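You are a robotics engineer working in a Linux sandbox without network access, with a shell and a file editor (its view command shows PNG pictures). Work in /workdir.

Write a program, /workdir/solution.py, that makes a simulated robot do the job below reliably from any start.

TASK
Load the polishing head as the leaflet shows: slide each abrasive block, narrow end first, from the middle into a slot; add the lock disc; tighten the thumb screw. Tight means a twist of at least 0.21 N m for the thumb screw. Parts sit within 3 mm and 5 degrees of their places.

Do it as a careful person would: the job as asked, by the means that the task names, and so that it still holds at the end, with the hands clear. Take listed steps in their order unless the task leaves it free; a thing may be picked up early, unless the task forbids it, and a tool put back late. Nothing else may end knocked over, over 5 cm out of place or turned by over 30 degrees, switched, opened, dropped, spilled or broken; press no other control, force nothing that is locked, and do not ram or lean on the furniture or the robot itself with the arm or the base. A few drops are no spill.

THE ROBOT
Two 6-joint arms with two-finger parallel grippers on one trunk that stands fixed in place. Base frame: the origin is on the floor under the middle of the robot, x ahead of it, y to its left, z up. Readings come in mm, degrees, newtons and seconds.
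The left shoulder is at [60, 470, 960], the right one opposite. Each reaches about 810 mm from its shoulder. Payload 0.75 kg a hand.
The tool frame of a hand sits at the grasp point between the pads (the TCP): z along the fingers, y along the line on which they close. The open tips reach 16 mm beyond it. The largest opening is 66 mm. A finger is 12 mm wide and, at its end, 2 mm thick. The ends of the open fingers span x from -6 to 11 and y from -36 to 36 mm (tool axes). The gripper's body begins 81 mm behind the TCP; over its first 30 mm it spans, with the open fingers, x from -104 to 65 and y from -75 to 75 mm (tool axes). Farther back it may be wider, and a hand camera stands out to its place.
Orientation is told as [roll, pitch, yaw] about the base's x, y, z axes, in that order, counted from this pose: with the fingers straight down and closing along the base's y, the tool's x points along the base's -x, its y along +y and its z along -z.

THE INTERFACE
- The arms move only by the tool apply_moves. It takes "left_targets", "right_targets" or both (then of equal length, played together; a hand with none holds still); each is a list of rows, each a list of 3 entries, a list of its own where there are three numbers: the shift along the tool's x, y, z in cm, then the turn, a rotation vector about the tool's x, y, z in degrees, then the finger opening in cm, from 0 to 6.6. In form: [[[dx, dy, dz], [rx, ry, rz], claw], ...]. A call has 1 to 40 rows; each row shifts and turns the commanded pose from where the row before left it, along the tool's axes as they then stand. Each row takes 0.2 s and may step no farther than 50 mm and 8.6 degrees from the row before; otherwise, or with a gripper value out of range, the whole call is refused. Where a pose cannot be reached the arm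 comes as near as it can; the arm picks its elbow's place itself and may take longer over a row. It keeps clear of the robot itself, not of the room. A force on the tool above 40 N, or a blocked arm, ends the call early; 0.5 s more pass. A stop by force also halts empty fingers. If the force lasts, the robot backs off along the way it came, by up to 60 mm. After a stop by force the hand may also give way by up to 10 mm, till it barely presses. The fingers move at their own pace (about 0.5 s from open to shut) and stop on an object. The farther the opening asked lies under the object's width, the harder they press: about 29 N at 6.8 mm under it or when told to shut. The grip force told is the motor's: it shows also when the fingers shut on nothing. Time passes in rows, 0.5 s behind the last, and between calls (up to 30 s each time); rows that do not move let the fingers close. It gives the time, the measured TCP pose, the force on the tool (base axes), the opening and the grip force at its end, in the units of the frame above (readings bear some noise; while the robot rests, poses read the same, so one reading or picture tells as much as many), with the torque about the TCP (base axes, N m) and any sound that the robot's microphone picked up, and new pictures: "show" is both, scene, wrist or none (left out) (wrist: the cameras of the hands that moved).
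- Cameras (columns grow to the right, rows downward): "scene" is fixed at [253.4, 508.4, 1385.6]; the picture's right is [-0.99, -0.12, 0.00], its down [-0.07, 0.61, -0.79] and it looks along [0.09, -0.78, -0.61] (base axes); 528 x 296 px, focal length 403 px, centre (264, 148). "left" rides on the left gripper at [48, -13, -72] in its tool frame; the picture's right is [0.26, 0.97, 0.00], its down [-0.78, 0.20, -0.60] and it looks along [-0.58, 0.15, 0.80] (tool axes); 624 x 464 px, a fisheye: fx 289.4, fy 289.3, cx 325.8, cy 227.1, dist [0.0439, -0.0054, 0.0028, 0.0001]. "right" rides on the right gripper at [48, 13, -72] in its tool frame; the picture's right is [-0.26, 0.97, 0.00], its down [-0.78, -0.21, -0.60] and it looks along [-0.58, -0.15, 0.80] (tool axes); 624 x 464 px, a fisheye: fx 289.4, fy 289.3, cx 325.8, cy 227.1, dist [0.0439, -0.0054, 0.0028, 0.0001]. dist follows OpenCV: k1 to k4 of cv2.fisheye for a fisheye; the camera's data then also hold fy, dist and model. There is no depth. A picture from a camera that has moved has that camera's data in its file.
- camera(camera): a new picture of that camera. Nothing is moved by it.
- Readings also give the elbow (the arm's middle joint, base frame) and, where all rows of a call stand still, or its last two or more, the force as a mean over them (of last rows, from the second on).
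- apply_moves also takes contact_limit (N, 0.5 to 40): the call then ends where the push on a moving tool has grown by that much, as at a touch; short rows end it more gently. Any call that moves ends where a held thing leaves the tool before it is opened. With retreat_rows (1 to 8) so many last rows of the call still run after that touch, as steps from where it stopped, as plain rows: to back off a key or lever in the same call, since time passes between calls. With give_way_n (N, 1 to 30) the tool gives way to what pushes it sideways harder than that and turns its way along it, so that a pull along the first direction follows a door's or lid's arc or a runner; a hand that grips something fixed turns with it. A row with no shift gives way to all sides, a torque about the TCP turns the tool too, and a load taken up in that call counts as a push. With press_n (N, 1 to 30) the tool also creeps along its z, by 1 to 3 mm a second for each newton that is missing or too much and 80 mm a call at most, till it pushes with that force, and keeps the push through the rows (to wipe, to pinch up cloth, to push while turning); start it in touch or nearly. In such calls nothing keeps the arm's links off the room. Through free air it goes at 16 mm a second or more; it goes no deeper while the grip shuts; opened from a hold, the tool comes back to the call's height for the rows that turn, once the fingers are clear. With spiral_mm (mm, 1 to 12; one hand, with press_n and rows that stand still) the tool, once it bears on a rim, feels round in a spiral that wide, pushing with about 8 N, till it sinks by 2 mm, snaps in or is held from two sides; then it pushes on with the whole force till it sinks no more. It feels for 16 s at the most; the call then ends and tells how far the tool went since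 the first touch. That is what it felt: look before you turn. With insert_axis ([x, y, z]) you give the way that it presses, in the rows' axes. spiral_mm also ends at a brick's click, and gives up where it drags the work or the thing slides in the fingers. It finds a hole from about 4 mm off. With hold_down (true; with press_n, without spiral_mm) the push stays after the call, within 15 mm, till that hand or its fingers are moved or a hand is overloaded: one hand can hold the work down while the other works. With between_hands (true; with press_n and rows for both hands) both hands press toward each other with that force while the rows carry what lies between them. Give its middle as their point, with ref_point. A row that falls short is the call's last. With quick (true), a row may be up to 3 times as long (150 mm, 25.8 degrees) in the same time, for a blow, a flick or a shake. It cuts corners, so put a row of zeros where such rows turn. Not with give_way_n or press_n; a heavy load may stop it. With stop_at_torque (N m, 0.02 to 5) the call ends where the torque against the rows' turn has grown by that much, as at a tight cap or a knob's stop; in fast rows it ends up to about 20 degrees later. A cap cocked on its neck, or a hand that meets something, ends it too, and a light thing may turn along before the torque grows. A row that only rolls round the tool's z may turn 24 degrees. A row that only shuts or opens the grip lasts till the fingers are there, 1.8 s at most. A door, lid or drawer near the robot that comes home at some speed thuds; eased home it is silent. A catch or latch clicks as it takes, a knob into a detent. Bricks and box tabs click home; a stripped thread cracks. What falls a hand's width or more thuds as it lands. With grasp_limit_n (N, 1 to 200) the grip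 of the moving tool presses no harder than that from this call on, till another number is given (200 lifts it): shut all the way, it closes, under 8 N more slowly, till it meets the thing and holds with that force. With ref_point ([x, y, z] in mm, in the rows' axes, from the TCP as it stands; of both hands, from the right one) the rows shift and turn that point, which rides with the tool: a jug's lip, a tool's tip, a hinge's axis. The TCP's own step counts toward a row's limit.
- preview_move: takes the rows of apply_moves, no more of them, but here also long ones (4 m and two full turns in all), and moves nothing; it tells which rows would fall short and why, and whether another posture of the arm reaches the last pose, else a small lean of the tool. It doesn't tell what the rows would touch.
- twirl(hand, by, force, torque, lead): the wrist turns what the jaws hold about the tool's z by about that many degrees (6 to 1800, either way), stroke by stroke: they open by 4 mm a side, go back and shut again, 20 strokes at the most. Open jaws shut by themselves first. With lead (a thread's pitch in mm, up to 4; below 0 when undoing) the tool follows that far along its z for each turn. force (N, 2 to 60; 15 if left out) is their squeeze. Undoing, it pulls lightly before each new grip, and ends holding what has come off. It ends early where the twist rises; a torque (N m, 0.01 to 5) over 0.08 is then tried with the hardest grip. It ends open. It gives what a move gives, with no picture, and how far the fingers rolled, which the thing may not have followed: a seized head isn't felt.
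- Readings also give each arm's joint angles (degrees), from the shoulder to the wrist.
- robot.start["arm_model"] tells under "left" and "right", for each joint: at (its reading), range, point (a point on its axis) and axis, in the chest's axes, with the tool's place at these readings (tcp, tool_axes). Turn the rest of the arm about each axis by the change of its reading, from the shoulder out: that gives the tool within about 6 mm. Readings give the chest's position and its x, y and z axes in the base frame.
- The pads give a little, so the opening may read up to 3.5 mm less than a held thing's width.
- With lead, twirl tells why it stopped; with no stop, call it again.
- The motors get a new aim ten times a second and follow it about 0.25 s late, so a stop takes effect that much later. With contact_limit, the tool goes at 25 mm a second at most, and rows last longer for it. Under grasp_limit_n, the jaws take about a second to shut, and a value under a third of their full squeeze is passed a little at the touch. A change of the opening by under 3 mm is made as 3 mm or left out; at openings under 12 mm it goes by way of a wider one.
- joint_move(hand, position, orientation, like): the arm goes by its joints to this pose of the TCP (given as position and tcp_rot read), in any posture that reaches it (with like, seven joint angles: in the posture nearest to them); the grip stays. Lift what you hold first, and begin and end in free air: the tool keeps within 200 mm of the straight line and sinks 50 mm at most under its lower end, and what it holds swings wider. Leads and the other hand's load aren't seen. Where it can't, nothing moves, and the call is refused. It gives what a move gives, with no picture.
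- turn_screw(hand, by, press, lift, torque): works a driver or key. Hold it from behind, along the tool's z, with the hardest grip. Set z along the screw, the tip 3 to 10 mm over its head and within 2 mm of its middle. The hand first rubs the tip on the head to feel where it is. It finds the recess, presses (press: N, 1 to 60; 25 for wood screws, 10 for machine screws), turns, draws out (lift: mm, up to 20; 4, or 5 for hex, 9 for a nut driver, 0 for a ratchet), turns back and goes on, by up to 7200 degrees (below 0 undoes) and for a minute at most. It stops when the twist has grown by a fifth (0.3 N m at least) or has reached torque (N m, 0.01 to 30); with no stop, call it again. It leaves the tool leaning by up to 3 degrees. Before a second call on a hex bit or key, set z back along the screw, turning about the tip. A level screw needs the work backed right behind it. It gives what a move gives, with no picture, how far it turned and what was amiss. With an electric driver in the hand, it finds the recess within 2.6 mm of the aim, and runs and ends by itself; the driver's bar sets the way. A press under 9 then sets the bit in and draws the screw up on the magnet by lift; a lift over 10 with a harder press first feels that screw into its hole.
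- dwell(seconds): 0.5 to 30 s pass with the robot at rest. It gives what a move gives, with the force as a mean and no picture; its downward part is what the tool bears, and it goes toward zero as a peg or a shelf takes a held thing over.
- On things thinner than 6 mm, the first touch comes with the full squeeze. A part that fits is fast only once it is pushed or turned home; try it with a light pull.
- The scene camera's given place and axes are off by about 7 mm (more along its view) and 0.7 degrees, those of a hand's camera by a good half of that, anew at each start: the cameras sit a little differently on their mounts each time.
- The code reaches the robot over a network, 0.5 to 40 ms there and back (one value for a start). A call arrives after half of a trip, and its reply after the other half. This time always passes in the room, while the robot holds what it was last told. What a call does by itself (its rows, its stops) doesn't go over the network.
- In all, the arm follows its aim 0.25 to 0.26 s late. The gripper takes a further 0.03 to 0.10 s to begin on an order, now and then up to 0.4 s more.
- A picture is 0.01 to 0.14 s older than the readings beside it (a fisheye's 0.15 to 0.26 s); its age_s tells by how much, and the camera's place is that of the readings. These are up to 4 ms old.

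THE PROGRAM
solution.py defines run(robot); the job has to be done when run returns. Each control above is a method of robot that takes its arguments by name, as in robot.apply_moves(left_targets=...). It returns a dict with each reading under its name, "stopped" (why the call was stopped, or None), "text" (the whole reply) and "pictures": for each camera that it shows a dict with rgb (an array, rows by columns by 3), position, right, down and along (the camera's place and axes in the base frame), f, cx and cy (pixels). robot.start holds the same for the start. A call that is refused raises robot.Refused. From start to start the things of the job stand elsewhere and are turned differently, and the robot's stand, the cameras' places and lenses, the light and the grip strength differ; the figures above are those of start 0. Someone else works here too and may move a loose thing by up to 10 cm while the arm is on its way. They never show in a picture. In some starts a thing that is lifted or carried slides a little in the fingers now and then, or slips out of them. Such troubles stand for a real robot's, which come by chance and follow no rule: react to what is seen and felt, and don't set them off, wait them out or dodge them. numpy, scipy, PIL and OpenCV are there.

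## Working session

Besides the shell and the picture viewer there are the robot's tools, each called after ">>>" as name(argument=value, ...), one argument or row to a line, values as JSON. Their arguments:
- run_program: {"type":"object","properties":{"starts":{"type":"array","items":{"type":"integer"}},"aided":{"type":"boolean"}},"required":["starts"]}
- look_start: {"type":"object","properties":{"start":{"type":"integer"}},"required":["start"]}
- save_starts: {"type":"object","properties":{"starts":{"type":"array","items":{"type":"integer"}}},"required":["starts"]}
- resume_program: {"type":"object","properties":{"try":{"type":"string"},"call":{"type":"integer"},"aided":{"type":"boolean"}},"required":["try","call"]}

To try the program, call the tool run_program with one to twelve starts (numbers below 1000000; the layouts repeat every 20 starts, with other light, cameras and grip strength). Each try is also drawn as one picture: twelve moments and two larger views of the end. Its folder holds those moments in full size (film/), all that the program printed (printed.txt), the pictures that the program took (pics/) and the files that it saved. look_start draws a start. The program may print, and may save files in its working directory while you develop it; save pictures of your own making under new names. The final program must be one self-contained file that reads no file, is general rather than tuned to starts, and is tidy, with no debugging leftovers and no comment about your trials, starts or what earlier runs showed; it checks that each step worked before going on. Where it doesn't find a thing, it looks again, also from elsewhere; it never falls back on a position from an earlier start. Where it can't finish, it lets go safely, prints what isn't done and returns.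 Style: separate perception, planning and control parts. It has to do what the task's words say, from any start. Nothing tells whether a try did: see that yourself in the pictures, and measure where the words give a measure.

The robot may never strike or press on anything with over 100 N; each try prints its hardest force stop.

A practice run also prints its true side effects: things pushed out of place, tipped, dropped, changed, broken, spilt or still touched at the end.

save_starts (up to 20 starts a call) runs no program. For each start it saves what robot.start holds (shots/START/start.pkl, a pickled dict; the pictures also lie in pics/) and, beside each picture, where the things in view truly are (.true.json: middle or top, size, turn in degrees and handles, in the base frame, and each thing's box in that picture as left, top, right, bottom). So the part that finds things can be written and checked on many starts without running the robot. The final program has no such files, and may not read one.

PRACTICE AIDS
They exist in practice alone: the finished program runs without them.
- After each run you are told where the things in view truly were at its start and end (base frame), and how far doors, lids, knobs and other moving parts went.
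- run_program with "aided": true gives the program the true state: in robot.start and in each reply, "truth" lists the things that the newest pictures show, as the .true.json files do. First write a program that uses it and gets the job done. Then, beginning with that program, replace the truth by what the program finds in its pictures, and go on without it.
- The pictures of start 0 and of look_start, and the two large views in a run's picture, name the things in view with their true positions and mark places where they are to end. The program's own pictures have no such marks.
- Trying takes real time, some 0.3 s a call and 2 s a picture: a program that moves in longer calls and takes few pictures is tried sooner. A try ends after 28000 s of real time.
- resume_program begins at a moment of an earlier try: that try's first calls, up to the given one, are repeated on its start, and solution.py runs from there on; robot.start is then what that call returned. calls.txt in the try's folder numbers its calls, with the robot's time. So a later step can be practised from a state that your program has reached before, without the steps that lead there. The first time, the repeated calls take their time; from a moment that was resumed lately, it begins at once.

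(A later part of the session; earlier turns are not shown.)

```bash
cd /workdir; ls; ls runs; wc -l src/*; cat src/a_geometry.py src/b_shapes.py
```

```text
dev
pics
runs
shots
solution.py
src
start0
002_start1
003_start8
004_start11
005_start9
006_start9
007_start8
008_start9
009_start8
   80 src/a_geometry.py
  149 src/b_shapes.py
   45 src/c_kinematics.py
  388 src/d_perception.py
  201 src/f_planning.py
  181 src/g_control.py
  234 src/h_job.py
 1278 total
"""Load the polishing head: six abrasive blocks, the lock disc, the thumb screw.

The right arm does the assembly. The left arm brings over what the right one cannot reach.
Both find everything with their hand cameras, by fitting models of the parts to edges.

Lengths are in mm and angles in degrees. A pose is a 4x4 matrix, in the base frame unless its
name says otherwise. A part's own frame has its origin under its middle and z up. The tool
frame used here has the axes of the TCP and its origin between the fingertips.
"""
from dataclasses import dataclass
from functools import lru_cache
from itertools import product

import cv2
import numpy as np
from scipy.optimize import least_squares
from scipy.spatial.transform import Rotation

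# ======================================================================================
# Geometry
# ======================================================================================

inv = np.linalg.inv
norm = np.linalg.norm
DOWN = np.diag([-1.0, 1.0, -1.0, 1.0])


def shift(x=0.0, y=0.0, z=0.0):
    pose = np.eye(4)
    pose[:3, 3] = x, y, z
    return pose


def turn(axis, angle):
    i, j = {"x": (1, 2), "y": (2, 0), "z": (0, 1)}[axis]
    pose = np.eye(4)
    pose[i, i] = pose[j, j] = np.cos(np.radians(angle))
    pose[j, i] = np.sin(np.radians(angle))
    pose[i, j] = -pose[j, i]
    return pose


def nudge(step):
    """Pose from a shift and a rotation vector."""
    pose = shift(*step[:3])
    pose[:3, :3] = Rotation.from_rotvec(np.array(step[3:], float), degrees=True).as_matrix()
    return pose


def step_between(a, b):
    """Shift and rotation vector that lead from pose a to pose b, in the axes of a."""
    pose = inv(a) @ b
    return np.r_[pose[:3, 3], Rotation.from_matrix(pose[:3, :3]).as_rotvec(degrees=True)]


def carry(pose, points):
    return np.asarray(points) @ pose[:3, :3].T + pose[:3, 3]


def unit(vectors):
    return vectors / (norm(vectors, axis=-1, keepdims=True) + 1e-12)


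def wrap(angle, period=360.0):
    return (angle + period / 2) % period - period / 2


def yaw_of(pose):
    return np.degrees(np.arctan2(pose[1, 0], pose[0, 0]))


def tilt_of(pose):
    return np.degrees(np.arccos(np.clip(pose[2, 2], -1, 1)))


def apart(a, b):
    """Distance between two poses as seen from above."""
    return norm(a[:2, 3] - b[:2, 3])


# ======================================================================================
# Models of the parts and the hand
# ======================================================================================

LIGHT, DARK, GREEN, WARM = range(4)
COLOURS = np.array([[0.5, 0, 0], [0, 0, 0], [0.4, 3, 0], [0.5, 0, 3]])  # bright, green, warm


class Solid:
    """Convex body between two level polygons whose sides are parallel."""

    def __init__(self, outline, bottom, top, colour, top_outline=None, pose=np.eye(4)):
        low = np.array(outline, float)
        high = low if top_outline is None else np.array(top_outline, float)
        if cv2.contourArea(low.astype(np.float32), oriented=True) < 0:
            low, high = low[::-1], high[::-1]
        n = len(low)
        low, high = np.c_[low, np.full(n, bottom)], np.c_[high, np.full(n, top)]
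        sides = unit(np.cross(np.roll(low, -1, 0) - low, high - low))
        self.colour = colour
        self.corners = carry(pose, np.vstack([low, high]))
        self.normals = np.vstack([sides, [0, 0, -1], [0, 0, 1]]) @ pose[:3, :3].T
        self.offsets = (self.corners @ self.normals.T).max(0)
        self.edges = [edge for i in range(n) for edge in (
            (i, (i + 1) % n, i, n), (n + i, n + (i + 1) % n, i, n + 1), (i, n + i, i, (i - 1) % n))]


class Shape:
    """Union of solids, with points sampled along their edges."""

    def __init__(self, solids, spacing=2.0):
        self.solids = solids
        self.normals = np.vstack([s.normals for s in solids])
        self.offsets = np.concatenate([s.offsets for s in solids])
        self.starts = np.cumsum([0] + [len(s.normals) for s in solids[:-1]])
        self.colours = np.array([s.colour for s in solids])
        rows = []
        for solid in solids:
            for a, b, one, other in solid.edges:
                start, span = solid.corners[a], solid.corners[b] - solid.corners[a]
                count = round(norm(span) / spacing)
                rows += [(start + span * (i + 0.5) / count, unit(span), solid.normals[one],
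                          solid.normals[other]) for i in range(count)]
        self.points, self.tangents, self.one_face, self.other_face = np.array(rows).swapaxes(0, 1)

    def cast(self, origin, rays):
        """Distance to, and colour of, the first solid along each ray."""
        slope = (self.normals @ rays.T).astype(np.float32) + 1e-9
        reach = (self.offsets - self.normals @ origin).astype(np.float32)[:, None] / slope
        enter = np.maximum.reduceat(np.where(slope < 0, reach, -np.inf), self.starts)
        leave = np.minimum.reduceat(np.where(slope < 0, np.inf, reach), self.starts)
        depth = np.where((0 < enter) & (enter < leave), enter, np.inf)
        return depth.min(0), self.colours[depth.argmin(0)]

    def distance(self, points):
        """Lower bound of each point's distance to the shape; negative inside."""
        return np.maximum.reduceat(self.normals @ points.T - self.offsets[:, None], self.starts).min(0)


def circle(radius, corners):
    angles = np.linspace(0, 2 * np.pi, corners, endpoint=False)
    return radius * np.c_[np.cos(angles), np.sin(angles)]


def rectangle(x0, x1, y0, y1):
    return np.array([[x0, y0], [x1, y0], [x1, y1], [x0, y1]])


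PLATE_HEIGHT = 44.0
PLATE_RADIUS = 100.0
RAIL_HEIGHT = 8.5
SEAT_RADIUS = 67.5
HUB_HEIGHT = 19.0
HOLDER_HEIGHT = 28.0
KNOB_HEIGHT = 16.5
SHANK_LENGTH = 25.0
FULL_OPENING = 66.0


def head_shape():
    """The head's frame lies on its plate, with x along a slot."""
    solids = [Solid(circle(PLATE_RADIUS, 48), -10, 0, LIGHT), Solid(circle(4.45, 12), -1, 0.05, DARK)]
    wall = np.array([[46.5, 18.8], [89.5, 16.0], [89.5, 22.8], [46.5, 24.7]])
    lip = np.array([[46.5, 16.25], [55.5, 12.0], [89.5, 12.0], [89.5, 22.8], [46.5, 24.7]])
    for angle in range(0, 360, 60):
        slot = turn("z", angle)
        solids.append(Solid(rectangle(89.5, 93.5, -15, 15), 0, RAIL_HEIGHT, DARK, pose=slot))
        for side in (1, -1):
            solids.append(Solid(wall * [1, side], 0, 5.8, DARK, pose=slot))
            solids.append(Solid(lip * [1, side], 5.8, RAIL_HEIGHT, DARK, pose=slot))
    return Shape(solids, 4.0)


def finger_shape(opening):
    """Envelope of both fingers in the tool frame."""
    solids = []
    for side in ([1, 1], [1, -1]):
        def section(x0, x1, y0, y1):
            return rectangle(x0, x1, opening / 2 + y0, opening / 2 + y1) * side
        solids.append(Solid(section(-23, 15.5, 4, 24), -48, 0.5, DARK,
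                            top_outline=section(-5.5, 5.5, 0, 3)))
        solids.append(Solid(section(-40, 27, -4, 34), -84, -46, DARK,
                            top_outline=section(-23, 24, 1, 26)))
    return Shape(solids, 8.0)


def finger_edges(opening):
    """Points and tangents of the finger edges that a hand camera sees against the background."""
    points, tangents = [], []
    for side in (1, -1):
        y = side * opening / 2
        far, near = (-4.88, y, 0), (4.88, y + side * 2.35, 0)
        for start, run, stations, sense in ((far, (-0.359, side * 0.0995, -1), range(2, 60, 2), 1),
                                            (far, (1, 0, 0), range(1, 10), -1),
                                            (near, (0.203, side * 0.428, -1), range(2, 48, 2), -1)):
            points += [start + np.multiply(run, s) for s in stations]
            tangents += [np.multiply(run, side * sense)] * len(stations)
    return np.array(points), unit(np.array(tangents))


HEAD = head_shape()
FOOT = [[-22, -17.8], [20, -15], [22, -13.6], [22, 13.6], [20, 15], [-22, 17.8]]
BLOCK = Shape([Solid(rectangle(-21, 21, -10.7, 10.7), 11, 40, GREEN),
               Solid(rectangle(-21, 21, -10.7, 10.7), 5, 11, DARK), Solid(FOOT, 0, 5, DARK)], 1.5)
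DISC = Shape([Solid(circle(42.5, 64), 0, 6, WARM), Solid(circle(16, 24), 6, HUB_HEIGHT, WARM),
              Solid(circle(4.7, 12), HUB_HEIGHT - 1, HUB_HEIGHT + 0.05, DARK)])
WOOD = Solid(rectangle(-25, 25, -25, 25), 0, HOLDER_HEIGHT, WARM)
FULL_HOLDER = Shape([WOOD, Solid(circle(16, 32), HOLDER_HEIGHT, HOLDER_HEIGHT + KNOB_HEIGHT, DARK)])
EMPTY_HOLDER = Shape([WOOD])
SCREW = Shape([Solid(circle(16, 32), 0, KNOB_HEIGHT, DARK), Solid(circle(4, 12), -SHANK_LENGTH, 0, LIGHT)])


@dataclass(frozen=True)
class Kind:
    """A kind of loose part. The first solid of its shape is the coloured one."""
    name: str
    shape: Shape
    tone: tuple      # greenness and warmth, and how far they may be off
    period: float    # turn after which its coloured solid looks the same; 0 if it is round
    radius: float
    count: int = 1


BLOCKS = Kind("abrasive block", BLOCK, (0.5, -0.05, 0.3), 180, 28, 6)
DISCS = Kind("lock disc", DISC, (0.34, 0.6, 0.25), 0, 43)
FULL_HOLDERS = Kind("holder with the thumb screw", FULL_HOLDER, (0.0, 0.5, 0.22), 90, 35)
EMPTY_HOLDERS = Kind("screw holder", EMPTY_HOLDER, (0.0, 0.5, 0.22), 90, 35)
```

```bash
cd /workdir; cat src/c_kinematics.py src/d_perception.py
```

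```text
# ======================================================================================
# Arm kinematics
# ======================================================================================

TCP_IN_TOOL = shift(-3.4, 0, -16.6)


class Chain:
    """Kinematics of one arm, for its six joints from the shoulder out."""

    AXES = "zyyzyz"
    LINKS = [shift(), shift(60, 0, 300), shift(z=300), shift(), shift(), shift(z=199.7) @ inv(TCP_IN_TOOL)]
    LOW = np.array([-170, -100, 27, -170, 12, -169])
    HIGH = np.array([170, 67.5, 170, 170, 121, 169])

    def __init__(self, hand):
        self.shoulder = np.array([60.0, 470.0 if hand == "left" else -470.0, 960.0])

    def frames(self, joints):
        frames = [shift(*self.shoulder)]
        for axis, angle, link in zip(self.AXES, joints, self.LINKS):
            frames.append(frames[-1] @ turn(axis, angle) @ link)
        return frames

    def forward(self, joints):
        return self.frames(joints)[-1]

    def jacobian(self, joints):
        """Motion of the tool about the base's origin for a degree of each joint."""
        frames = np.array(self.frames(joints)[:-1])
        axes = np.array([frame[:3, "xyz".index(axis)] for frame, axis in zip(frames, self.AXES)])
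        return np.c_[np.radians(np.cross(frames[:, :3, 3], axes)), axes].T

    def inverse(self, tool):
        """Joint angles with the elbow up; the arm is stretched where the pose is too far."""
        x, y, z = (tool @ inv(self.LINKS[-1]))[:3, 3] - self.shoulder
        upper, fore, kink = np.hypot(60, 300), 300.0, np.arctan2(60, 300)
        bend = np.arccos(np.clip((x * x + y * y + z * z - upper ** 2 - fore ** 2) / (2 * upper * fore), -1, 1))
        rise = np.arctan2(np.hypot(x, y), z) - np.arctan2(fore * np.sin(bend), upper + fore * np.cos(bend))
        arm = np.degrees([np.arctan2(y, x), rise - kink, bend + kink])
        w = (turn("z", arm[0]) @ turn("y", arm[1] + arm[2])).T @ tool
        wrist = np.arctan2(w[1, 2], w[0, 2]), np.arccos(np.clip(w[2, 2], -1, 1)), np.arctan2(w[2, 1], -w[2, 0])
        return np.r_[arm, np.degrees(wrist)]


# ======================================================================================
# Perception
# ======================================================================================

class Lens:
    """Fisheye projection of a hand camera, and its colour balance."""

    def __init__(self, picture):
        self.focal = np.array([picture["f"], picture["fy"]])
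        self.centre = np.array([picture["cx"], picture["cy"]])
        self.terms = np.r_[np.array(picture["dist"])[::-1], 1]
        self.size = np.array(picture["rgb"].shape[1::-1])
        pixels = picture["rgb"].reshape(-1, 3).astype(np.float32)
        brightness = pixels.mean(1)
        pixels = pixels[brightness > 0.45 * np.percentile(brightness, 90)]
        self.white = np.median(pixels / pixels.mean(1, keepdims=True), 0) * np.median(pixels)

    def project(self, points):
        radius = norm(points[..., :2], axis=-1) + 1e-9
        angle = np.arctan2(radius, points[..., 2])
        scale = angle * np.polyval(self.terms, angle ** 2) / radius
        return points[..., :2] * scale[..., None] * self.focal + self.centre

    def rays(self, pixels):
        flat = (pixels - self.centre) / self.focal
        angle = radius = norm(flat, axis=-1, keepdims=True)
        for _ in range(5):
            angle = radius / np.polyval(self.terms, angle ** 2)
        return np.concatenate([unit(flat) * np.sin(angle), np.cos(angle)], -1)

    def covers(self, pixels):
        inside = ((pixels > 4) & (pixels < self.size - 5)).all(-1)
        return inside & (norm(pixels - self.centre, axis=-1) < 295)

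    def channels(self, rgb):
        """Brightness, greenness and warmth, with grey of the usual brightness at (1, 0, 0)."""
        mix = np.array([[1 / 3, 1 / 3, 1 / 3], [-1, 2, -1], [1, 0, -1]]) / self.white
        return cv2.GaussianBlur((rgb @ mix.T).astype(np.float32), (0, 0), 0.7)


def sample(image, pixels):
    return cv2.remap(image, pixels.astype(np.float32), None, cv2.INTER_LINEAR)


def seek_edges(channels, pixels, normals, contrasts, span):
    """Offset and strength of the best step in colour along each normal, within span pixels."""
    offsets = np.arange(-span - 1, span + 1.1, 0.5)
    line = pixels[:, None] + offsets[:, None] * normals[:, None]
    along = (normals[:, ::-1] * [-1, 1])[:, None]
    profile = (sum(sample(channels, line + k * along) for k in (-1, 0, 1)) * contrasts[:, None]).sum(-1) / 3
    slope, offsets = profile[:, 2:] - profile[:, :-2], offsets[1:-1]
    best = (slope * np.exp(-0.5 * (offsets / span) ** 2)).argmax(1).clip(1, len(offsets) - 2)
    before, peak, after = (slope[np.arange(len(best)), best + k] for k in (-1, 0, 1))
    fraction = np.clip(0.5 * (before - after) / np.minimum(before - 2 * peak + after, -1e-9), -1, 1)
    strength = np.where(peak >= np.maximum(before, after), np.clip(peak / 0.06, 0, 1), 0)
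    return offsets[best] + 0.5 * fraction, strength


def edge_normals(project, points, tangents):
    pixels = project(points)
    return pixels, unit(project(points + 0.1 * tangents) - pixels)[:, ::-1] * [-1, 1]


def find_mount(lens, hand, pictures, opening):
    """Pose of a hand's camera in its tool frame, from the outline of the fingers."""
    side = 1 if hand == "right" else -1
    axes = [[-0.2545 * side, -0.7758, -0.5774], [0.9671, -0.2045 * side, -0.1516 * side], [0, -0.597, 0.8023]]
    mount = TCP_IN_TOOL @ shift(48.4, 12.8 * side, -72.4)
    mount[:3, :3] = Rotation.from_matrix(axes).as_matrix()
    channels = np.mean([lens.channels(picture["rgb"]) for picture in pictures], 0)
    points, tangents = finger_edges(opening)
    points, tangents = carry(inv(mount), points), tangents @ mount[:3, :3]
    _, normals = edge_normals(lens.project, points, tangents)
    smooth = cv2.GaussianBlur(np.log(channels[..., 0] + 0.08), (0, 0), 2)
    gradient = np.dstack(np.gradient(smooth)[::-1])
    places = np.mgrid[-9:9:27j, -9:9:27j, -20:20:21j].reshape(3, -1).T
    slopes = (sample(gradient, lens.project(points[::2] - places[:, None])) * normals[::2]).sum(-1)
    place = places[np.clip(slopes, -0.05, 0.1).mean(1).argmax()]
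    for span in (5, 3, 2):
        pixels = lens.project(points - place)
        offsets, strength = seek_edges(channels, pixels, normals, np.eye(3)[:1], span)
        place = least_squares(lambda p: strength * (((lens.project(points - p) - pixels) * normals).sum(1) - offsets),
                              place, loss="cauchy", f_scale=span / 4).x
    return mount @ shift(*place)


@dataclass
class Fit:
    pose: np.ndarray
    score: float
    count: int


class View:
    """One picture of a hand camera. Bodies are pairs of a shape and its pose."""

    def __init__(self, lens, picture, tool, mount, opening):
        self.lens, self.tool, self.camera = lens, tool, tool @ mount
        self.channels = lens.channels(picture["rgb"])
        self.fingers = (finger_shape(opening), tool)

    def project(self, points):
        return self.lens.project(carry(inv(self.camera), points))

    def rays(self, pixels):
        return self.lens.rays(pixels) @ self.camera[:3, :3].T

    def cast(self, bodies, pixels):
        """Distance and colour that the bodies should show at these pixels."""
        rays = self.rays(pixels)
        depth, colour = np.full(len(rays), np.inf), np.full(len(rays), LIGHT)
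        for shape, pose in [self.fingers, *bodies]:
            distance, found = shape.cast(carry(inv(pose), self.camera[:3, 3]), rays @ pose[:3, :3])
            colour = np.where(distance < depth, found, colour)
            depth = np.minimum(distance, depth)
        return depth, colour

    def usable(self, pixels):
        """Whether pixels lie in the picture and clear of the gripper's body."""
        return self.lens.covers(pixels) & (self.rays(pixels) @ self.tool[:3, 2] > 0.25)

    def open_area(self, bodies, level):
        """Mask of the picture: 1 where neither the hand nor a body hides what stands on a level."""
        width, height = self.lens.size
        pixels = np.mgrid[2:width:4, 2:height:4].T.astype(float)
        depth = self.cast(bodies, pixels.reshape(-1, 2))[0].reshape(pixels.shape[:2])
        hit = self.camera[2, 3] + np.minimum(depth, 1e4) * self.rays(pixels)[..., 2]
        mask = self.usable(pixels) & (hit < level + RAIL_HEIGHT + 3)
        return cv2.resize(cv2.erode(mask.astype(np.float32), None), (width, height))

    def outline(self, shape, pose, others):
        """Edge points of a shape that should show, and the step in colour across each."""
        sight = carry(inv(pose), self.camera[:3, 3]) - shape.points
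        facing = ((sight * shape.one_face).sum(1) > 0) | ((sight * shape.other_face).sum(1) > 0)
        pixels, normals = edge_normals(lambda p: self.project(carry(pose, p)), shape.points, shape.tangents)
        index = np.flatnonzero(facing & self.usable(pixels))
        bodies = [(shape, pose), *others]
        index = index[self.cast(bodies, pixels[index])[0] > norm(sight[index], axis=1) - 0.4]
        across = pixels[index] + np.array([-2, -0.2, 0.2, 2])[:, None, None] * normals[index]
        far_back, back, front, far_front = self.cast(bodies, across.reshape(-1, 2))[1].reshape(4, -1)
        clean = (back == far_back) & (front == far_front) & (back != front)
        return index[clean], unit(COLOURS[front] - COLOURS[back])[clean]

    def fit(self, shape, guess, spread, others=(), spans=(10, 6, 4, 2.5, 2), frame=np.eye(4)):
        """Fit a shape to the edges. Spread is how far the guess may be off in the axes of frame."""
        firmness = np.kron(np.eye(2), (inv(frame) @ guess)[:3, :3]) / np.array(spread)[:, None]
        pose, prior = guess, firmness.T @ firmness
        for stage, span in enumerate(spans):
            if stage % 2 == 0:
                index, contrasts = self.outline(shape, pose, others)
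                points = shape.points[index]
                if len(index) < 8:
                    return Fit(guess, 0.0, 0)

            def pixels_at(trial):
                return self.project(carry(trial, points))

            pixels, normals = edge_normals(lambda p: self.project(carry(pose, p)), points, shape.tangents[index])
            offsets, strength = seek_edges(self.channels, pixels, normals, contrasts, span)
            slopes = np.array([((pixels_at(pose @ nudge(0.01 * axis)) - pixels) * normals).sum(1) / 0.01
                               for axis in np.eye(6)]).T
            misses = offsets
            for _ in range(4):
                weights = strength ** 2 / (1 + (1.7 * misses / span) ** 2) ** 2 / max(1.0, span / 3) ** 2
                step = np.linalg.solve(slopes.T * weights @ slopes + prior,
                                       slopes.T * weights @ misses - prior @ step_between(guess, pose))
                pose = pose @ nudge(step)
                misses = offsets - ((pixels_at(pose) - pixels) * normals).sum(1)
        return Fit(pose, float(np.mean(strength * np.exp(-0.5 * misses ** 2))), len(index))

    def from_above(self, image, centre, radius, cell):
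        """An image laid on the level plane through centre, with x across and y down the rows."""
        ticks = np.arange(-round(radius / cell), round(radius / cell) + 1) * cell
        points = np.dstack([*np.meshgrid(ticks, ticks), np.zeros((len(ticks), len(ticks)))]) + centre
        return sample(image, self.project(points)), points

    def on_level(self, pixel, level):
        """Where a pixel's ray meets a level plane, or None if it runs too flat."""
        ray = self.rays(np.asarray(pixel, float))
        return self.camera[:3, 3] + ray * (level - self.camera[2, 3]) / ray[2] if ray[2] < -0.3 else None


HEAD_SPREAD = (20, 20, 20, 6, 6, 6)


def find_head(view, levels, others=()):
    """Search for the star of dark rails on these levels; the best fit, or None."""
    cell, reach = 3.0, 330
    mask = view.open_area(others, min(levels))
    shade = np.log(view.channels[..., 0].clip(0) + 0.1)
    ticks = np.arange(-33, 34) * cell
    grid = np.dstack([*np.meshgrid(ticks, ticks), np.full((len(ticks), len(ticks)), RAIL_HEIGHT - 1)])
    ring = (norm(grid[..., :2], axis=-1) > 30) & (norm(grid[..., :2], axis=-1) < 96)
    stars = {}
    for yaw in range(0, 60, 5):
        rails = HEAD.distance(carry(turn("z", -yaw), grid.reshape(-1, 3))).reshape(ring.shape) < 0
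        stars[yaw] = (ring * (rails[ring].mean() - rails)).astype(np.float32)
    guesses = []
    for level in levels:
        centre = view.on_level(view.lens.centre + [0, -60], level + RAIL_HEIGHT)
        if centre is None:
            continue
        plan, points = view.from_above(np.dstack([shade * mask, mask]), centre, reach, cell)
        wide = cv2.GaussianBlur(plan, (0, 0), 4)
        detail = np.clip(plan[..., 0] - plan[..., 1] * wide[..., 0] / (wide[..., 1] + 1e-3), -0.15, 0.15)
        for yaw, star in stars.items():
            _, score, _, (column, row) = cv2.minMaxLoc(cv2.filter2D(detail, -1, star))
            guesses.append((score, shift(*points[row, column, :2], level) @ turn("z", yaw)))
    guesses.sort(key=lambda guess: -guess[0])
    fits = [view.fit(HEAD, pose, HEAD_SPREAD, others, (12, 10, 8, 6, 4, 2.5, 2)) for _, pose in guesses[:3]]
    return max((fit for fit in fits if fit.score > 0.55 and fit.count > 120), key=lambda fit: fit.score, default=None)


def tone_mask(view, kind):
    tones = view.channels[..., 1:] / (view.channels[..., :1] + 0.1)
    return norm(tones - kind.tone[:2], axis=-1) < kind.tone[2]


def silhouette(view, solid, pose, centre, cell):
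    """Template of a solid as seen on the level plane through centre: positive inside, negative around."""
    eye = view.camera[:3, 3]
    sight = carry(pose, solid.corners) - eye
    outline = (eye + sight * (centre[2] - eye[2]) / sight[:, 2:] - centre)[:, :2] / cell
    half = int(np.abs(outline).max()) + 5
    inside = np.zeros((2 * half + 1, 2 * half + 1), np.float32)
    cv2.fillConvexPoly(inside, cv2.convexHull(np.round(16 * (outline + half)).astype(np.int32)), 1, shift=4)
    ring = cv2.dilate(inside, None, iterations=3) - inside
    return 0.7 * inside / inside.sum() - 0.3 * ring / ring.sum()


def find_parts(view, kind, level, others):
    """All parts of a kind that are seen standing on a level."""
    cell, solid = 2.0, kind.shape.solids[0]
    evidence = (2 * tone_mask(view, kind).astype(np.float32) - 1) * view.open_area(others, level)
    _, _, stats, centroids = cv2.connectedComponentsWithStats((evidence > 0.5).astype(np.uint8))
    yaws, parts = np.arange(0, max(kind.period, 1), 10), []
    for area, centroid in zip(stats[1:, cv2.CC_STAT_AREA], centroids[1:]):
        centre = view.on_level(centroid, level + solid.corners[:, 2].mean())
        if area < 120 or centre is None or norm(centre - view.camera[:3, 3]) > 450:
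            continue
        plan, points = view.from_above(evidence, centre, 130, cell)
        scores = np.array([cv2.filter2D(plan, -1, silhouette(
            view, solid, shift(*centre[:2], level) @ turn("z", yaw), centre, cell)) for yaw in yaws])
        scores[:, norm(points - centre, axis=-1) > 60] = 0
        while scores.max() > 0.38:
            which, row, column = np.unravel_index(scores.argmax(), scores.shape)
            scores[:, norm(points - points[row, column], axis=-1) < 25] = 0
            part = fit_part(view, kind, shift(*points[row, column, :2], level) @ turn("z", yaws[which]), others)
            if part and all(apart(part.pose, other.pose) > 25 for other in parts):
                parts.append(part)
    return parts


@dataclass(eq=False)
class Part:
    kind: Kind
    pose: np.ndarray
    lead: float = 0.0    # for a block: how much better it has fitted this way round than the other


def fit_part(view, kind, guess, others):
    """The part that stands near a guessed pose, or None."""
    spread = (8, 8, 1.5, 0.4, 0.4, 15 if kind.period else 0.01)
    fits = sorted((view.fit(kind.shape, guess @ turn("z", yaw), spread, others, (8, 6, 4, 3, 2))
                   for yaw in ((0, 180) if kind is BLOCKS else (0,))), key=lambda fit: -fit.score)
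    if fits[0].score < 0.42 or fits[0].count < 70:
        return None
    return Part(kind, fits[0].pose, fits[0].score - fits[-1].score)


def is_gone(view, part, others):
    """Whether a part's place is in plain view and shows none of its colour."""
    corners = carry(part.pose, part.kind.shape.solids[0].corners)
    points = 0.7 * corners + 0.3 * corners.mean(0)
    pixels = view.project(points)
    distances = norm(points - view.camera[:3, 3], axis=1)
    seen = view.usable(pixels) & (view.cast(others, pixels)[0] > distances) & (distances < 400)
    columns, rows = pixels[seen].astype(int).T
    return seen.mean() > 0.7 and tone_mask(view, part.kind)[rows, columns].mean() < 0.25


def find_held(view, shape, held, others):
    """Fit of a part between the fingers, where it may have slid or swung since it was at held."""
    best = None
    for swing, slide in ((0, 0), (0, 6), (12, 2), (-12, 2), (25, 4), (-25, 4), (0, 12)):
        guess = view.tool @ shift(z=slide - 8) @ turn("y", swing) @ shift(z=8) @ held
        fit = view.fit(shape, guess, (4, 0.5, 4, 0.7, 5, 0.7), others, frame=view.tool)
        if best is None or fit.score > best.score + 0.05:
            best = fit
        if best.score > 0.6:
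            break
    return best


def calibrate(chains, mounts, sightings):
    """Joint offsets and camera mounts by hand, and the head's level pose.

    A sighting is a hand, its joint readings, and the head's pose as its camera saw it.
    """
    def unpack(x):
        parts = dict(zip(chains, x[4:].reshape(-1, 9)))
        return ({hand: part[:6] for hand, part in parts.items()},
                {hand: nudge(np.r_[0, 0, 0, part[6:]]) @ mounts[hand] for hand, part in parts.items()},
                shift(*x[:3]) @ turn("z", x[3]))

    def misses(x):
        offsets, cameras, head = unpack(x)
        steps = np.array([step_between(head, chains[hand].forward(joints + offsets[hand]) @ cameras[hand] @ seen)
                          for hand, joints, seen in sightings])
        steps[:, 5] = wrap(steps[:, 5], 60)
        return np.r_[(steps / [0.8, 0.8, 0.8, 0.2, 0.2, 0.15]).ravel(),
                     (x[4:].reshape(-1, 9) / np.r_[np.full(6, 2.0), np.full(3, 0.25)]).ravel()]

    hand, joints, seen = sightings[0]
    first = chains[hand].forward(joints) @ mounts[hand] @ seen
    start = np.r_[first[:3, 3], yaw_of(first), np.zeros(9 * len(chains))]
    return unpack(least_squares(misses, start, loss="soft_l1", f_scale=2).x)


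class Scene:
    """What is known of the table: the head, what is mounted on it, and the loose parts."""

    def __init__(self, head):
        self.head = head
        self.table = head[2, 3] - PLATE_HEIGHT
        self.mounted = []    # shapes, with their poses in the head's frame
        self.parts = []
        self.kinds = [BLOCKS, DISCS, FULL_HOLDERS]
        self.places = [head[:2, 3]]

    def of_kind(self, kind):
        return [part for part in self.parts if part.kind is kind]

    def on_head(self):
        return [(shape, self.head @ pose) for shape, pose in self.mounted]

    def bodies(self, without=None):
        return [(HEAD, self.head), *self.on_head(),
                *((part.kind.shape, part.pose) for part in self.parts if part is not without)]

    def see_head(self, view, held=()):
        """Fit the head anew, so that it is placed right for the arm's present posture."""
        others = self.bodies()[1:] + list(held)
        fit = view.fit(HEAD, self.head, (4, 4, 3, 0.7, 0.7, 1), others)
        if fit.score < 0.4 or fit.count < 40:
            fit = find_head(view, [self.table + PLATE_HEIGHT], held)
            if fit is None:
                return False
            yaw = yaw_of(self.head) - yaw_of(fit.pose)
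            fit.pose = fit.pose @ turn("z", yaw - wrap(yaw, 60))
        self.head = fit.pose
        return True

    def see_parts(self, view, held=()):
        """Add the loose parts that a view shows, and forget those that have left their places."""
        fixed = [(HEAD, self.head), *self.on_head(), *held]
        for kind in self.kinds:
            found = find_parts(view, kind, self.table, fixed)
            if kind in (BLOCKS, DISCS):
                found += [part for part in find_parts(view, kind, self.head[2, 3], fixed)
                          if apart(part.pose, self.head) < PLATE_RADIUS]
            missed = self.of_kind(kind)
            for part in found:
                known = [old for old in missed if kind.count == 1 or apart(old.pose, part.pose) < 32]
                if known:
                    missed.remove(known[0])
                    self.merge(known[0], part)
                else:
                    self.parts.append(part)
                if apart(part.pose, self.head) > PLATE_RADIUS:
                    self.places.append(part.pose[:2, 3])
            for part in missed:
                if is_gone(view, part, self.bodies(part) + list(held)):
                    self.parts.remove(part)

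    @staticmethod
    def merge(old, new):
        yaw = yaw_of(old.pose) - yaw_of(new.pose)
        rest = wrap(yaw, old.kind.period or 1e-6)
        if old.kind is not BLOCKS:
            old.pose = new.pose @ turn("z", yaw - rest)
            return
        lead = new.lead
        if apart(old.pose, new.pose) < 12 and abs(rest) < 12:
            lead += old.lead if abs(wrap(yaw)) < 90 else -old.lead
        old.pose, old.lead = new.pose @ turn("z", 0 if lead >= 0 else 180), abs(lead)
```

```bash
cd /workdir; cat src/f_planning.py src/g_control.py
```

```text
# ======================================================================================
# Planning
# ======================================================================================

HOVER = 45.0        # height of the look before a grasp
SLIDE_START = 15.0  # where a block is set down, from the middle of the head toward its slot


@dataclass(frozen=True, eq=False)
class Grasp:
    pose: np.ndarray    # the tool in the part's frame
    width: float
    cost: float

    @property
    def opening(self):
        return min(self.width + 16, FULL_OPENING)


def grasps(height, depth, faces):
    """Grasps about a point at a height, which the tips pass by depth. Faces are (spin, width, cost)."""
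    return [Grasp(shift(z=height) @ turn("z", spin) @ turn("y", lean) @ DOWN @ shift(z=depth), width, cost)
            for spin, width, cost in faces for lean in (0, 8, -8, 16, -16, 24, -24, 32, -32, 40, -40)]


ROUND = [(spin, 32, 0) for spin in range(0, 360, 30)]
HOLDER_GRASPS = grasps(20, 7, [(spin, 50, 0) for spin in range(0, 360, 90)])
KNOB_GRASPS = grasps(HOLDER_HEIGHT + 10, 6, ROUND)
GRASPS = {BLOCKS: grasps(25, 10, [(0, 22, 0), (180, 22, 0), (90, 42, 25), (270, 42, 25)]),
          DISCS: grasps(13.5, 4.5, ROUND), FULL_HOLDERS: HOLDER_GRASPS, EMPTY_HOLDERS: HOLDER_GRASPS}


@lru_cache
def hand_points(opening):
    """Points on the fingers, the gripper's body and its camera, and the room that each needs."""
    fingers = finger_shape(opening)
    fingers = np.vstack([fingers.points, *(solid.corners for solid in fingers.solids)])
    body = carry(TCP_IN_TOOL, np.mgrid[-104:65:9j, -75:75:9j, -111:-81:2j].reshape(3, -1).T)
    camera = carry(TCP_IN_TOOL, [[48, -13, -72], [48, 13, -72]])
    room = np.r_[np.full(len(fingers), 1.0), np.full(len(body), 12.0), 24, 24]
    return np.vstack([fingers, body, camera]), room


def eased(rows):
    """Shares of a way that start and end gently, for a way of so many rows at full pace."""
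    count = int(np.ceil(1.4 * rows)) + 1
    return 0.5 - 0.5 * np.cos(np.pi * np.arange(1, count + 1) / count)


def slot_angles(head):
    """The slots in the leaflet's order: right, left, then the other pairs of opposites."""
    first = wrap(-90 - yaw_of(head))
    first -= wrap(first, 60)
    return [first + angle for angle in (0, 180, 60, 240, 120, 300)]


def in_slot(angle, radius, height=0.0):
    return turn("z", angle) @ shift(radius, 0, height)


def viewpoint(arm, target, distance, side=0.0, lean=0.0, spin=0.0):
    """A pose within reach from which the arm's camera has a target in open view, or None."""
    bearing = np.degrees(np.arctan2(*(target - arm.chain.shoulder)[1::-1]))
    for more in range(0, 45, 4):
        tool = (shift(*target) @ turn("z", bearing + side * (1 - more / 60)) @ turn("y", -lean - more) @ DOWN
                @ turn("z", spin) @ shift(0.27 * distance - 20, 0, -distance - more))
        if arm.slack(tool) > 0:
            return tool
    return None


def rest_pose(arm):
    x, y, z = arm.chain.shoulder
    return shift(x + 220, 0.85 * y, z + 20) @ DOWN


@dataclass
class Plan:
    """An arm takes a part; with a spot, it only sets it down there for the right arm."""
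    arm: object
    part: Part
    grasp: Grasp
    spot: np.ndarray = None


class Planner:
    def __init__(self, scene):
        self.scene = scene

    def clearance(self, tool, opening, without=None, load=None):
        """Room left around the hand, and around the shape that it holds."""
        points, room = hand_points(round(opening))
        if load is not None:
            corners = carry(load.pose, load.shape.points[::4])
            points, room = np.vstack([points, corners]), np.r_[room, np.zeros(len(corners))]
        points = carry(tool, points)
        gaps = points[:, 2] - self.scene.table
        for shape, pose in self.scene.bodies(without):
            near = points[:, 2] < pose[2, 3] + 75
            if apart(pose, tool) < 280 and near.any():
                gaps[near] = np.minimum(gaps[near], shape.distance(carry(inv(pose), points[near])))
        return (gaps - room).min()

    def cost(self, arm, grasp, pose, part, spare=0.0):
        """How awkward a grasp is with the part at a pose; infinite if it cannot be done."""
        tool = pose @ grasp.pose
        if tilt_of(tool @ DOWN) > 56 or min(arm.slack(tool), arm.slack(shift(z=HOVER) @ tool)) < spare:
            return np.inf
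        room = min(self.clearance(shift(z=rise) @ tool, grasp.opening, part) for rise in (0, 25))
        if room < 0:
            return np.inf
        points = carry(tool, hand_points(round(grasp.opening))[0])
        behind_head = points[:, 0] - self.scene.head[0, 3] - 0.35 * (points[:, 2] - self.scene.table)
        overhang = max(0.0, behind_head.max() - PLATE_RADIUS - 30)
        return 0.5 * tilt_of(tool @ DOWN) + 5 * max(0.0, 4 - room) + overhang

    def suited(self, arm, choices, goals, part):
        """The grasps that can hold a part at all goal poses, with their costs, best first."""
        costs = [(grasp.cost + max(self.cost(arm, grasp, goal, part, 0.5) for goal in goals), grasp)
                 for grasp in choices]
        return sorted((pair for pair in costs if pair[0] < np.inf), key=lambda pair: pair[0])

    def best(self, arm, suited, pose, part):
        """The cheapest of the suited grasps for taking a part at a pose."""
        best = (np.inf, None)
        for cost, grasp in suited:
            if cost < best[0]:
                best = min(best, (cost + self.cost(arm, grasp, pose, part, 0.5), grasp), key=lambda pair: pair[0])
        return best

    def free_spots(self, part, arms):
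        """Free places on the table between those where parts have stood, the handiest first."""
        places = np.array(self.scene.places, np.float32)
        table = cv2.convexHull(places)
        (x0, y0), (x1, y1) = places.min(0), places.max(0)
        taken = [(self.scene.head, PLATE_RADIUS + 10)]
        taken += [(other.pose, other.kind.radius) for other in self.scene.parts if other is not part]
        spots = []
        for x, y in np.mgrid[x0:x1:12, y0:y1:12].reshape(2, -1).T:
            spot = shift(x, y, self.scene.table)
            room = min(apart(spot, pose) - radius for pose, radius in taken) - part.kind.radius
            if room > 6 and cv2.pointPolygonTest(table, (x, y), True) > 0.6 * part.kind.radius - 25:
                reach = max(norm(arm.chain.shoulder[:2] - (x, y)) for arm in arms)
                spots.append((max(reach, 560) - 1.5 * min(room, 35), spot))
        return [spot for _, spot in sorted(spots, key=lambda pair: pair[0])]

    def relay(self, giver, taker, part, suited):
        """Cost and plan for setting a part down where the taker has a suited grasp on it."""
        picks = self.suited(giver, GRASPS[part.kind], [part.pose], part)[:12]
        best = (np.inf, None)
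        spots = self.free_spots(part, (giver, taker))[:60:3] if picks else []
        for tried, spot in enumerate(spots):
            if best[1] and tried > 1:
                break
            for yaw in range(0, 360, 30):
                pose = spot @ turn("z", yaw_of(part.pose) + yaw)
                cost, grasp = self.best(giver, picks, pose, part)
                if cost < best[0]:
                    cost += self.best(taker, suited[:24], pose, part)[0] + 0.03 * abs(wrap(yaw))
                    best = min(best, (cost, Plan(giver, part, grasp, pose)), key=lambda pair: pair[0])
        return best

    def fetch(self, left, right, parts, choices, goals):
        """The next move toward the right hand holding one of the parts, fit for the goals; or None."""
        options, plans = [], []
        for part in parts:
            suited = self.suited(right, choices, goals, part)
            cost, grasp = self.best(right, suited, part.pose, part)
            if suited:
                options.append((part, suited))
                plans.append((cost, Plan(right, part, grasp)))
        for part, suited in sorted(options, key=lambda option: option[0].pose[1, 3]):
            if min(cost for cost, _ in plans) > suited[0][0] + 30:
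                for giver in (left, right):
                    cost, plan = self.relay(giver, right, part, suited)
                    plans.append((suited[0][0] + 20 + 0.2 * (cost - suited[0][0]), plan))
        cost, plan = min(plans, key=lambda pair: pair[0], default=(np.inf, None))
        return plan if cost < np.inf else None

    def route(self, arm, goal):
        """Joint path to a goal: up, across as low as is safe, and down."""
        start, chain = arm.tool, arm.chain
        for floor in self.scene.table + np.arange(30, 260, 15):
            a, b = (shift(z=max(0.0, floor - pose[2, 3])) @ pose for pose in (start, goal))
            first, last = chain.inverse(a), chain.inverse(b)
            across = []
            for share in eased(max(np.abs(last - first).max() / 7, norm(b[:3, 3] - a[:3, 3]) / 35)):
                tool = chain.forward(first + share * (last - first))
                across.append(shift(z=a[2, 3] + share * (b[2, 3] - a[2, 3]) - tool[2, 3]) @ tool)
            if all(self.clearance(tool, max(arm.opening, arm.width), load=arm.load) > 10 for tool in [a, *across]):
                break
        return [chain.inverse(tool) for tool in straight(start, a) + across + straight(b, goal)]


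def straight(start, goal, pace=25.0):
    """Poses along a straight way; pace is the longest step."""
    whole = step_between(start, goal)
    rows = max(norm(whole[:3]) / pace, norm(whole[3:]) / 6)
    return [start @ nudge(share * whole) for share in eased(rows)] if rows > 1e-3 else []


# ======================================================================================
# Control
# ======================================================================================

class Setback(Exception):
    """A step did not work out; it may work at another try."""


class Friction:
    """Kalman filter for how far the joints trail their command.

    A moving joint trails by the centre of its dead band plus or minus half its width. The
    filter also corrects the commanded pose, which is known only roughly after a stop.
    """

    def __init__(self):
        self.centre = np.array([0, -0.5, 0.2, 0.2, -0.2, 0])
        self.half = np.array([0.3, 0.6, 0.45, 0.15, 0.15, 0.3])
        self.covariance = np.diag(np.r_[np.zeros(6), np.full(6, 0.3), 0.4 * self.half] ** 2)

    def lead(self, directions):
        return self.centre + directions * self.half

    def doubt_command(self, jacobian):
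        self.covariance[:6], self.covariance[:, :6] = 0, 0
        self.covariance[:6, :6] = 0.5 ** 2 * jacobian @ jacobian.T

    def learn(self, jacobian, trail, directions, travel):
        """Take in the trail after a free move; returns the correction of the commanded pose."""
        drift = np.r_[np.zeros(6), np.full(6, min(0.06 + 0.01 * travel, 0.25)), np.full(6, 0.01)]
        self.covariance += np.diag(drift ** 2)
        moved = directions != 0
        slopes = np.c_[-inv(jacobian), np.eye(6), np.diag(directions)][moved]
        gain = self.covariance @ slopes.T @ inv(slopes @ self.covariance @ slopes.T + 0.06 ** 2 * np.eye(moved.sum()))
        change = gain @ (trail - self.lead(directions))[moved]
        self.covariance -= gain @ slopes @ self.covariance
        self.centre = self.centre + change[6:12]
        self.half = np.clip(self.half + change[12:], 0.02, 1.5)
        return nudge(change[:6])


@dataclass
class Load:
    """What a hand holds: a shape, its pose in the tool frame, and its width between the pads."""
    shape: Shape
    pose: np.ndarray
    width: float


class Arm:
    """One arm with its camera. Poses and joint angles are true ones: readings plus offsets."""

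    def __init__(self, robot, hand):
        self.robot, self.hand, self.chain = robot, hand, Chain(hand)
        self.load = None
        self.offsets = np.zeros(6)
        self.friction = Friction()
        self.picture = robot.start["pictures"][hand]
        self.lens = Lens(self.picture)
        self.mount = None
        self.reply = robot.start
        self.opening = self.width
        self.restart_command()

    @property
    def reading(self):
        pose = shift(*self.reply[f"{self.hand}_position"])
        pose[:3, :3] = Rotation.from_euler("xyz", self.reply[f"{self.hand}_tcp_rot"], degrees=True).as_matrix()
        return self.chain.inverse(pose @ DOWN @ inv(TCP_IN_TOOL))

    @property
    def joints(self):
        return self.reading + self.offsets

    @property
    def tool(self):
        return self.chain.forward(self.joints)

    @property
    def width(self):
        return self.reply[f"{self.hand}_gripper_width"]

    def slack(self, tool):
        """Degrees left to the nearest joint limit at a pose; negative if out of reach."""
        joints = self.chain.inverse(tool) - self.offsets
        return min((joints - Chain.LOW).min(), (Chain.HIGH - joints).min())

    def restart_command(self):
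        self.command = self.chain.forward(self.reading + self.friction.centre)
        self.friction.doubt_command(self.chain.jacobian(self.reading))

    def send(self, commands, pause, **options):
        """Run the commanded poses as rows, then stand still for pause rows."""
        steps = []
        for goal in commands:
            at, to = self.command @ TCP_IN_TOOL, goal @ TCP_IN_TOOL
            whole = step_between(at, to)
            for parts in range(int(max(norm(whole[:3]) / 48, norm(whole[3:]) / 8.4)) + 1, 0, -1):
                steps.append(step_between(at, to) / parts)
                at = at @ nudge(steps[-1])
            self.command = goal
        rows = [[list(step[:3] / 10), list(step[3:]), self.opening / 10] for step in steps + [np.zeros(6)] * pause]
        for first in range(0, len(rows), 40):
            self.reply = self.robot.apply_moves(**{f"{self.hand}_targets": rows[first:first + 40]}, **options)
            if self.reply["stopped"]:
                self.restart_command()
                raise Setback(f"the {self.hand} arm was stopped: {self.reply['stopped']}")

    def follow(self, path, push=None, **options):
        """Run a path of joint angles, each joint led by its dead band.

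        In touch with something, push is how far the command lies beyond the path.
        """
        start = self.joints
        at, directions, commands = start.copy(), np.zeros(6), []

        def command(joints):
            if push is not None:
                joints = self.chain.inverse(shift(*push) @ self.chain.forward(joints))
            aim = joints - self.offsets + self.friction.lead(directions)
            return self.chain.forward(np.clip(aim, Chain.LOW - (2, 2, 7, 2, 4, 3), Chain.HIGH + 2))

        for joints in path:
            moving = np.abs(joints - at) > 0.025
            fresh = (moving & (directions == 0)).any()
            directions[moving] = np.sign(joints - at)[moving]
            if fresh:
                commands.append(command(at))
            at[moving] = joints[moving]
            commands.append(command(joints))
        self.send(commands, 1, **options)
        if push is None:
            crept = self.joints - start
            directions = np.where((directions == 0) & (np.abs(crept) > 0.1), np.sign(crept), directions)
            aim = self.chain.inverse(self.command)
            self.command = self.friction.learn(self.chain.jacobian(aim), aim - self.reading, directions,
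                                               np.abs(crept).max()) @ self.command

    def line(self, goal, pace=25.0, push=None):
        self.follow([self.chain.inverse(tool) for tool in straight(self.tool, goal, pace)], push)

    def settle(self, goal, within, weights=(1, 1, 0.6, 1, 1, 1)):
        """Close in on a goal by the readings. Every joint that moves adds scatter, so few do."""
        for _ in range(8):
            joints, tool = self.joints, self.tool
            miss = step_between(tool, goal) * weights
            if norm(miss) < within:
                break
            slopes = np.array([step_between(tool, self.chain.forward(joints + 0.1 * axis)) * weights / 0.1
                               for axis in np.eye(6)]).T
            steps = [np.linalg.lstsq(slopes * used, miss, rcond=None)[0] * used for used in product((0, 1), repeat=6)]
            step = min(steps[1:], key=lambda step: norm(slopes @ step - miss) ** 2
                       + 0.06 ** 2 * norm(slopes[:, step != 0]) ** 2 + 0.05 * norm(step) ** 2)
            self.follow([joints + 0.6 * step, joints + step])

    def relax(self):
        """Take the load off the motors where the arm stands."""
        self.follow([self.joints], push=np.zeros(3))

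    def grip(self, opening, **options):
        self.opening = float(np.clip(opening, 0, FULL_OPENING))
        self.send([], 2, **options)

    def snap(self):
        self.send([], 1, show="wrist")
        self.picture = self.reply["pictures"][self.hand]
        return self.picture

    @property
    def held(self):
        """The load as a body in the base frame, in a list."""
        return [(self.load.shape, self.tool @ self.load.pose)] if self.load else []

    def view(self):
        return View(self.lens, self.picture, self.tool, self.mount, self.width)

    def look(self):
        self.snap()
        return self.view()
```

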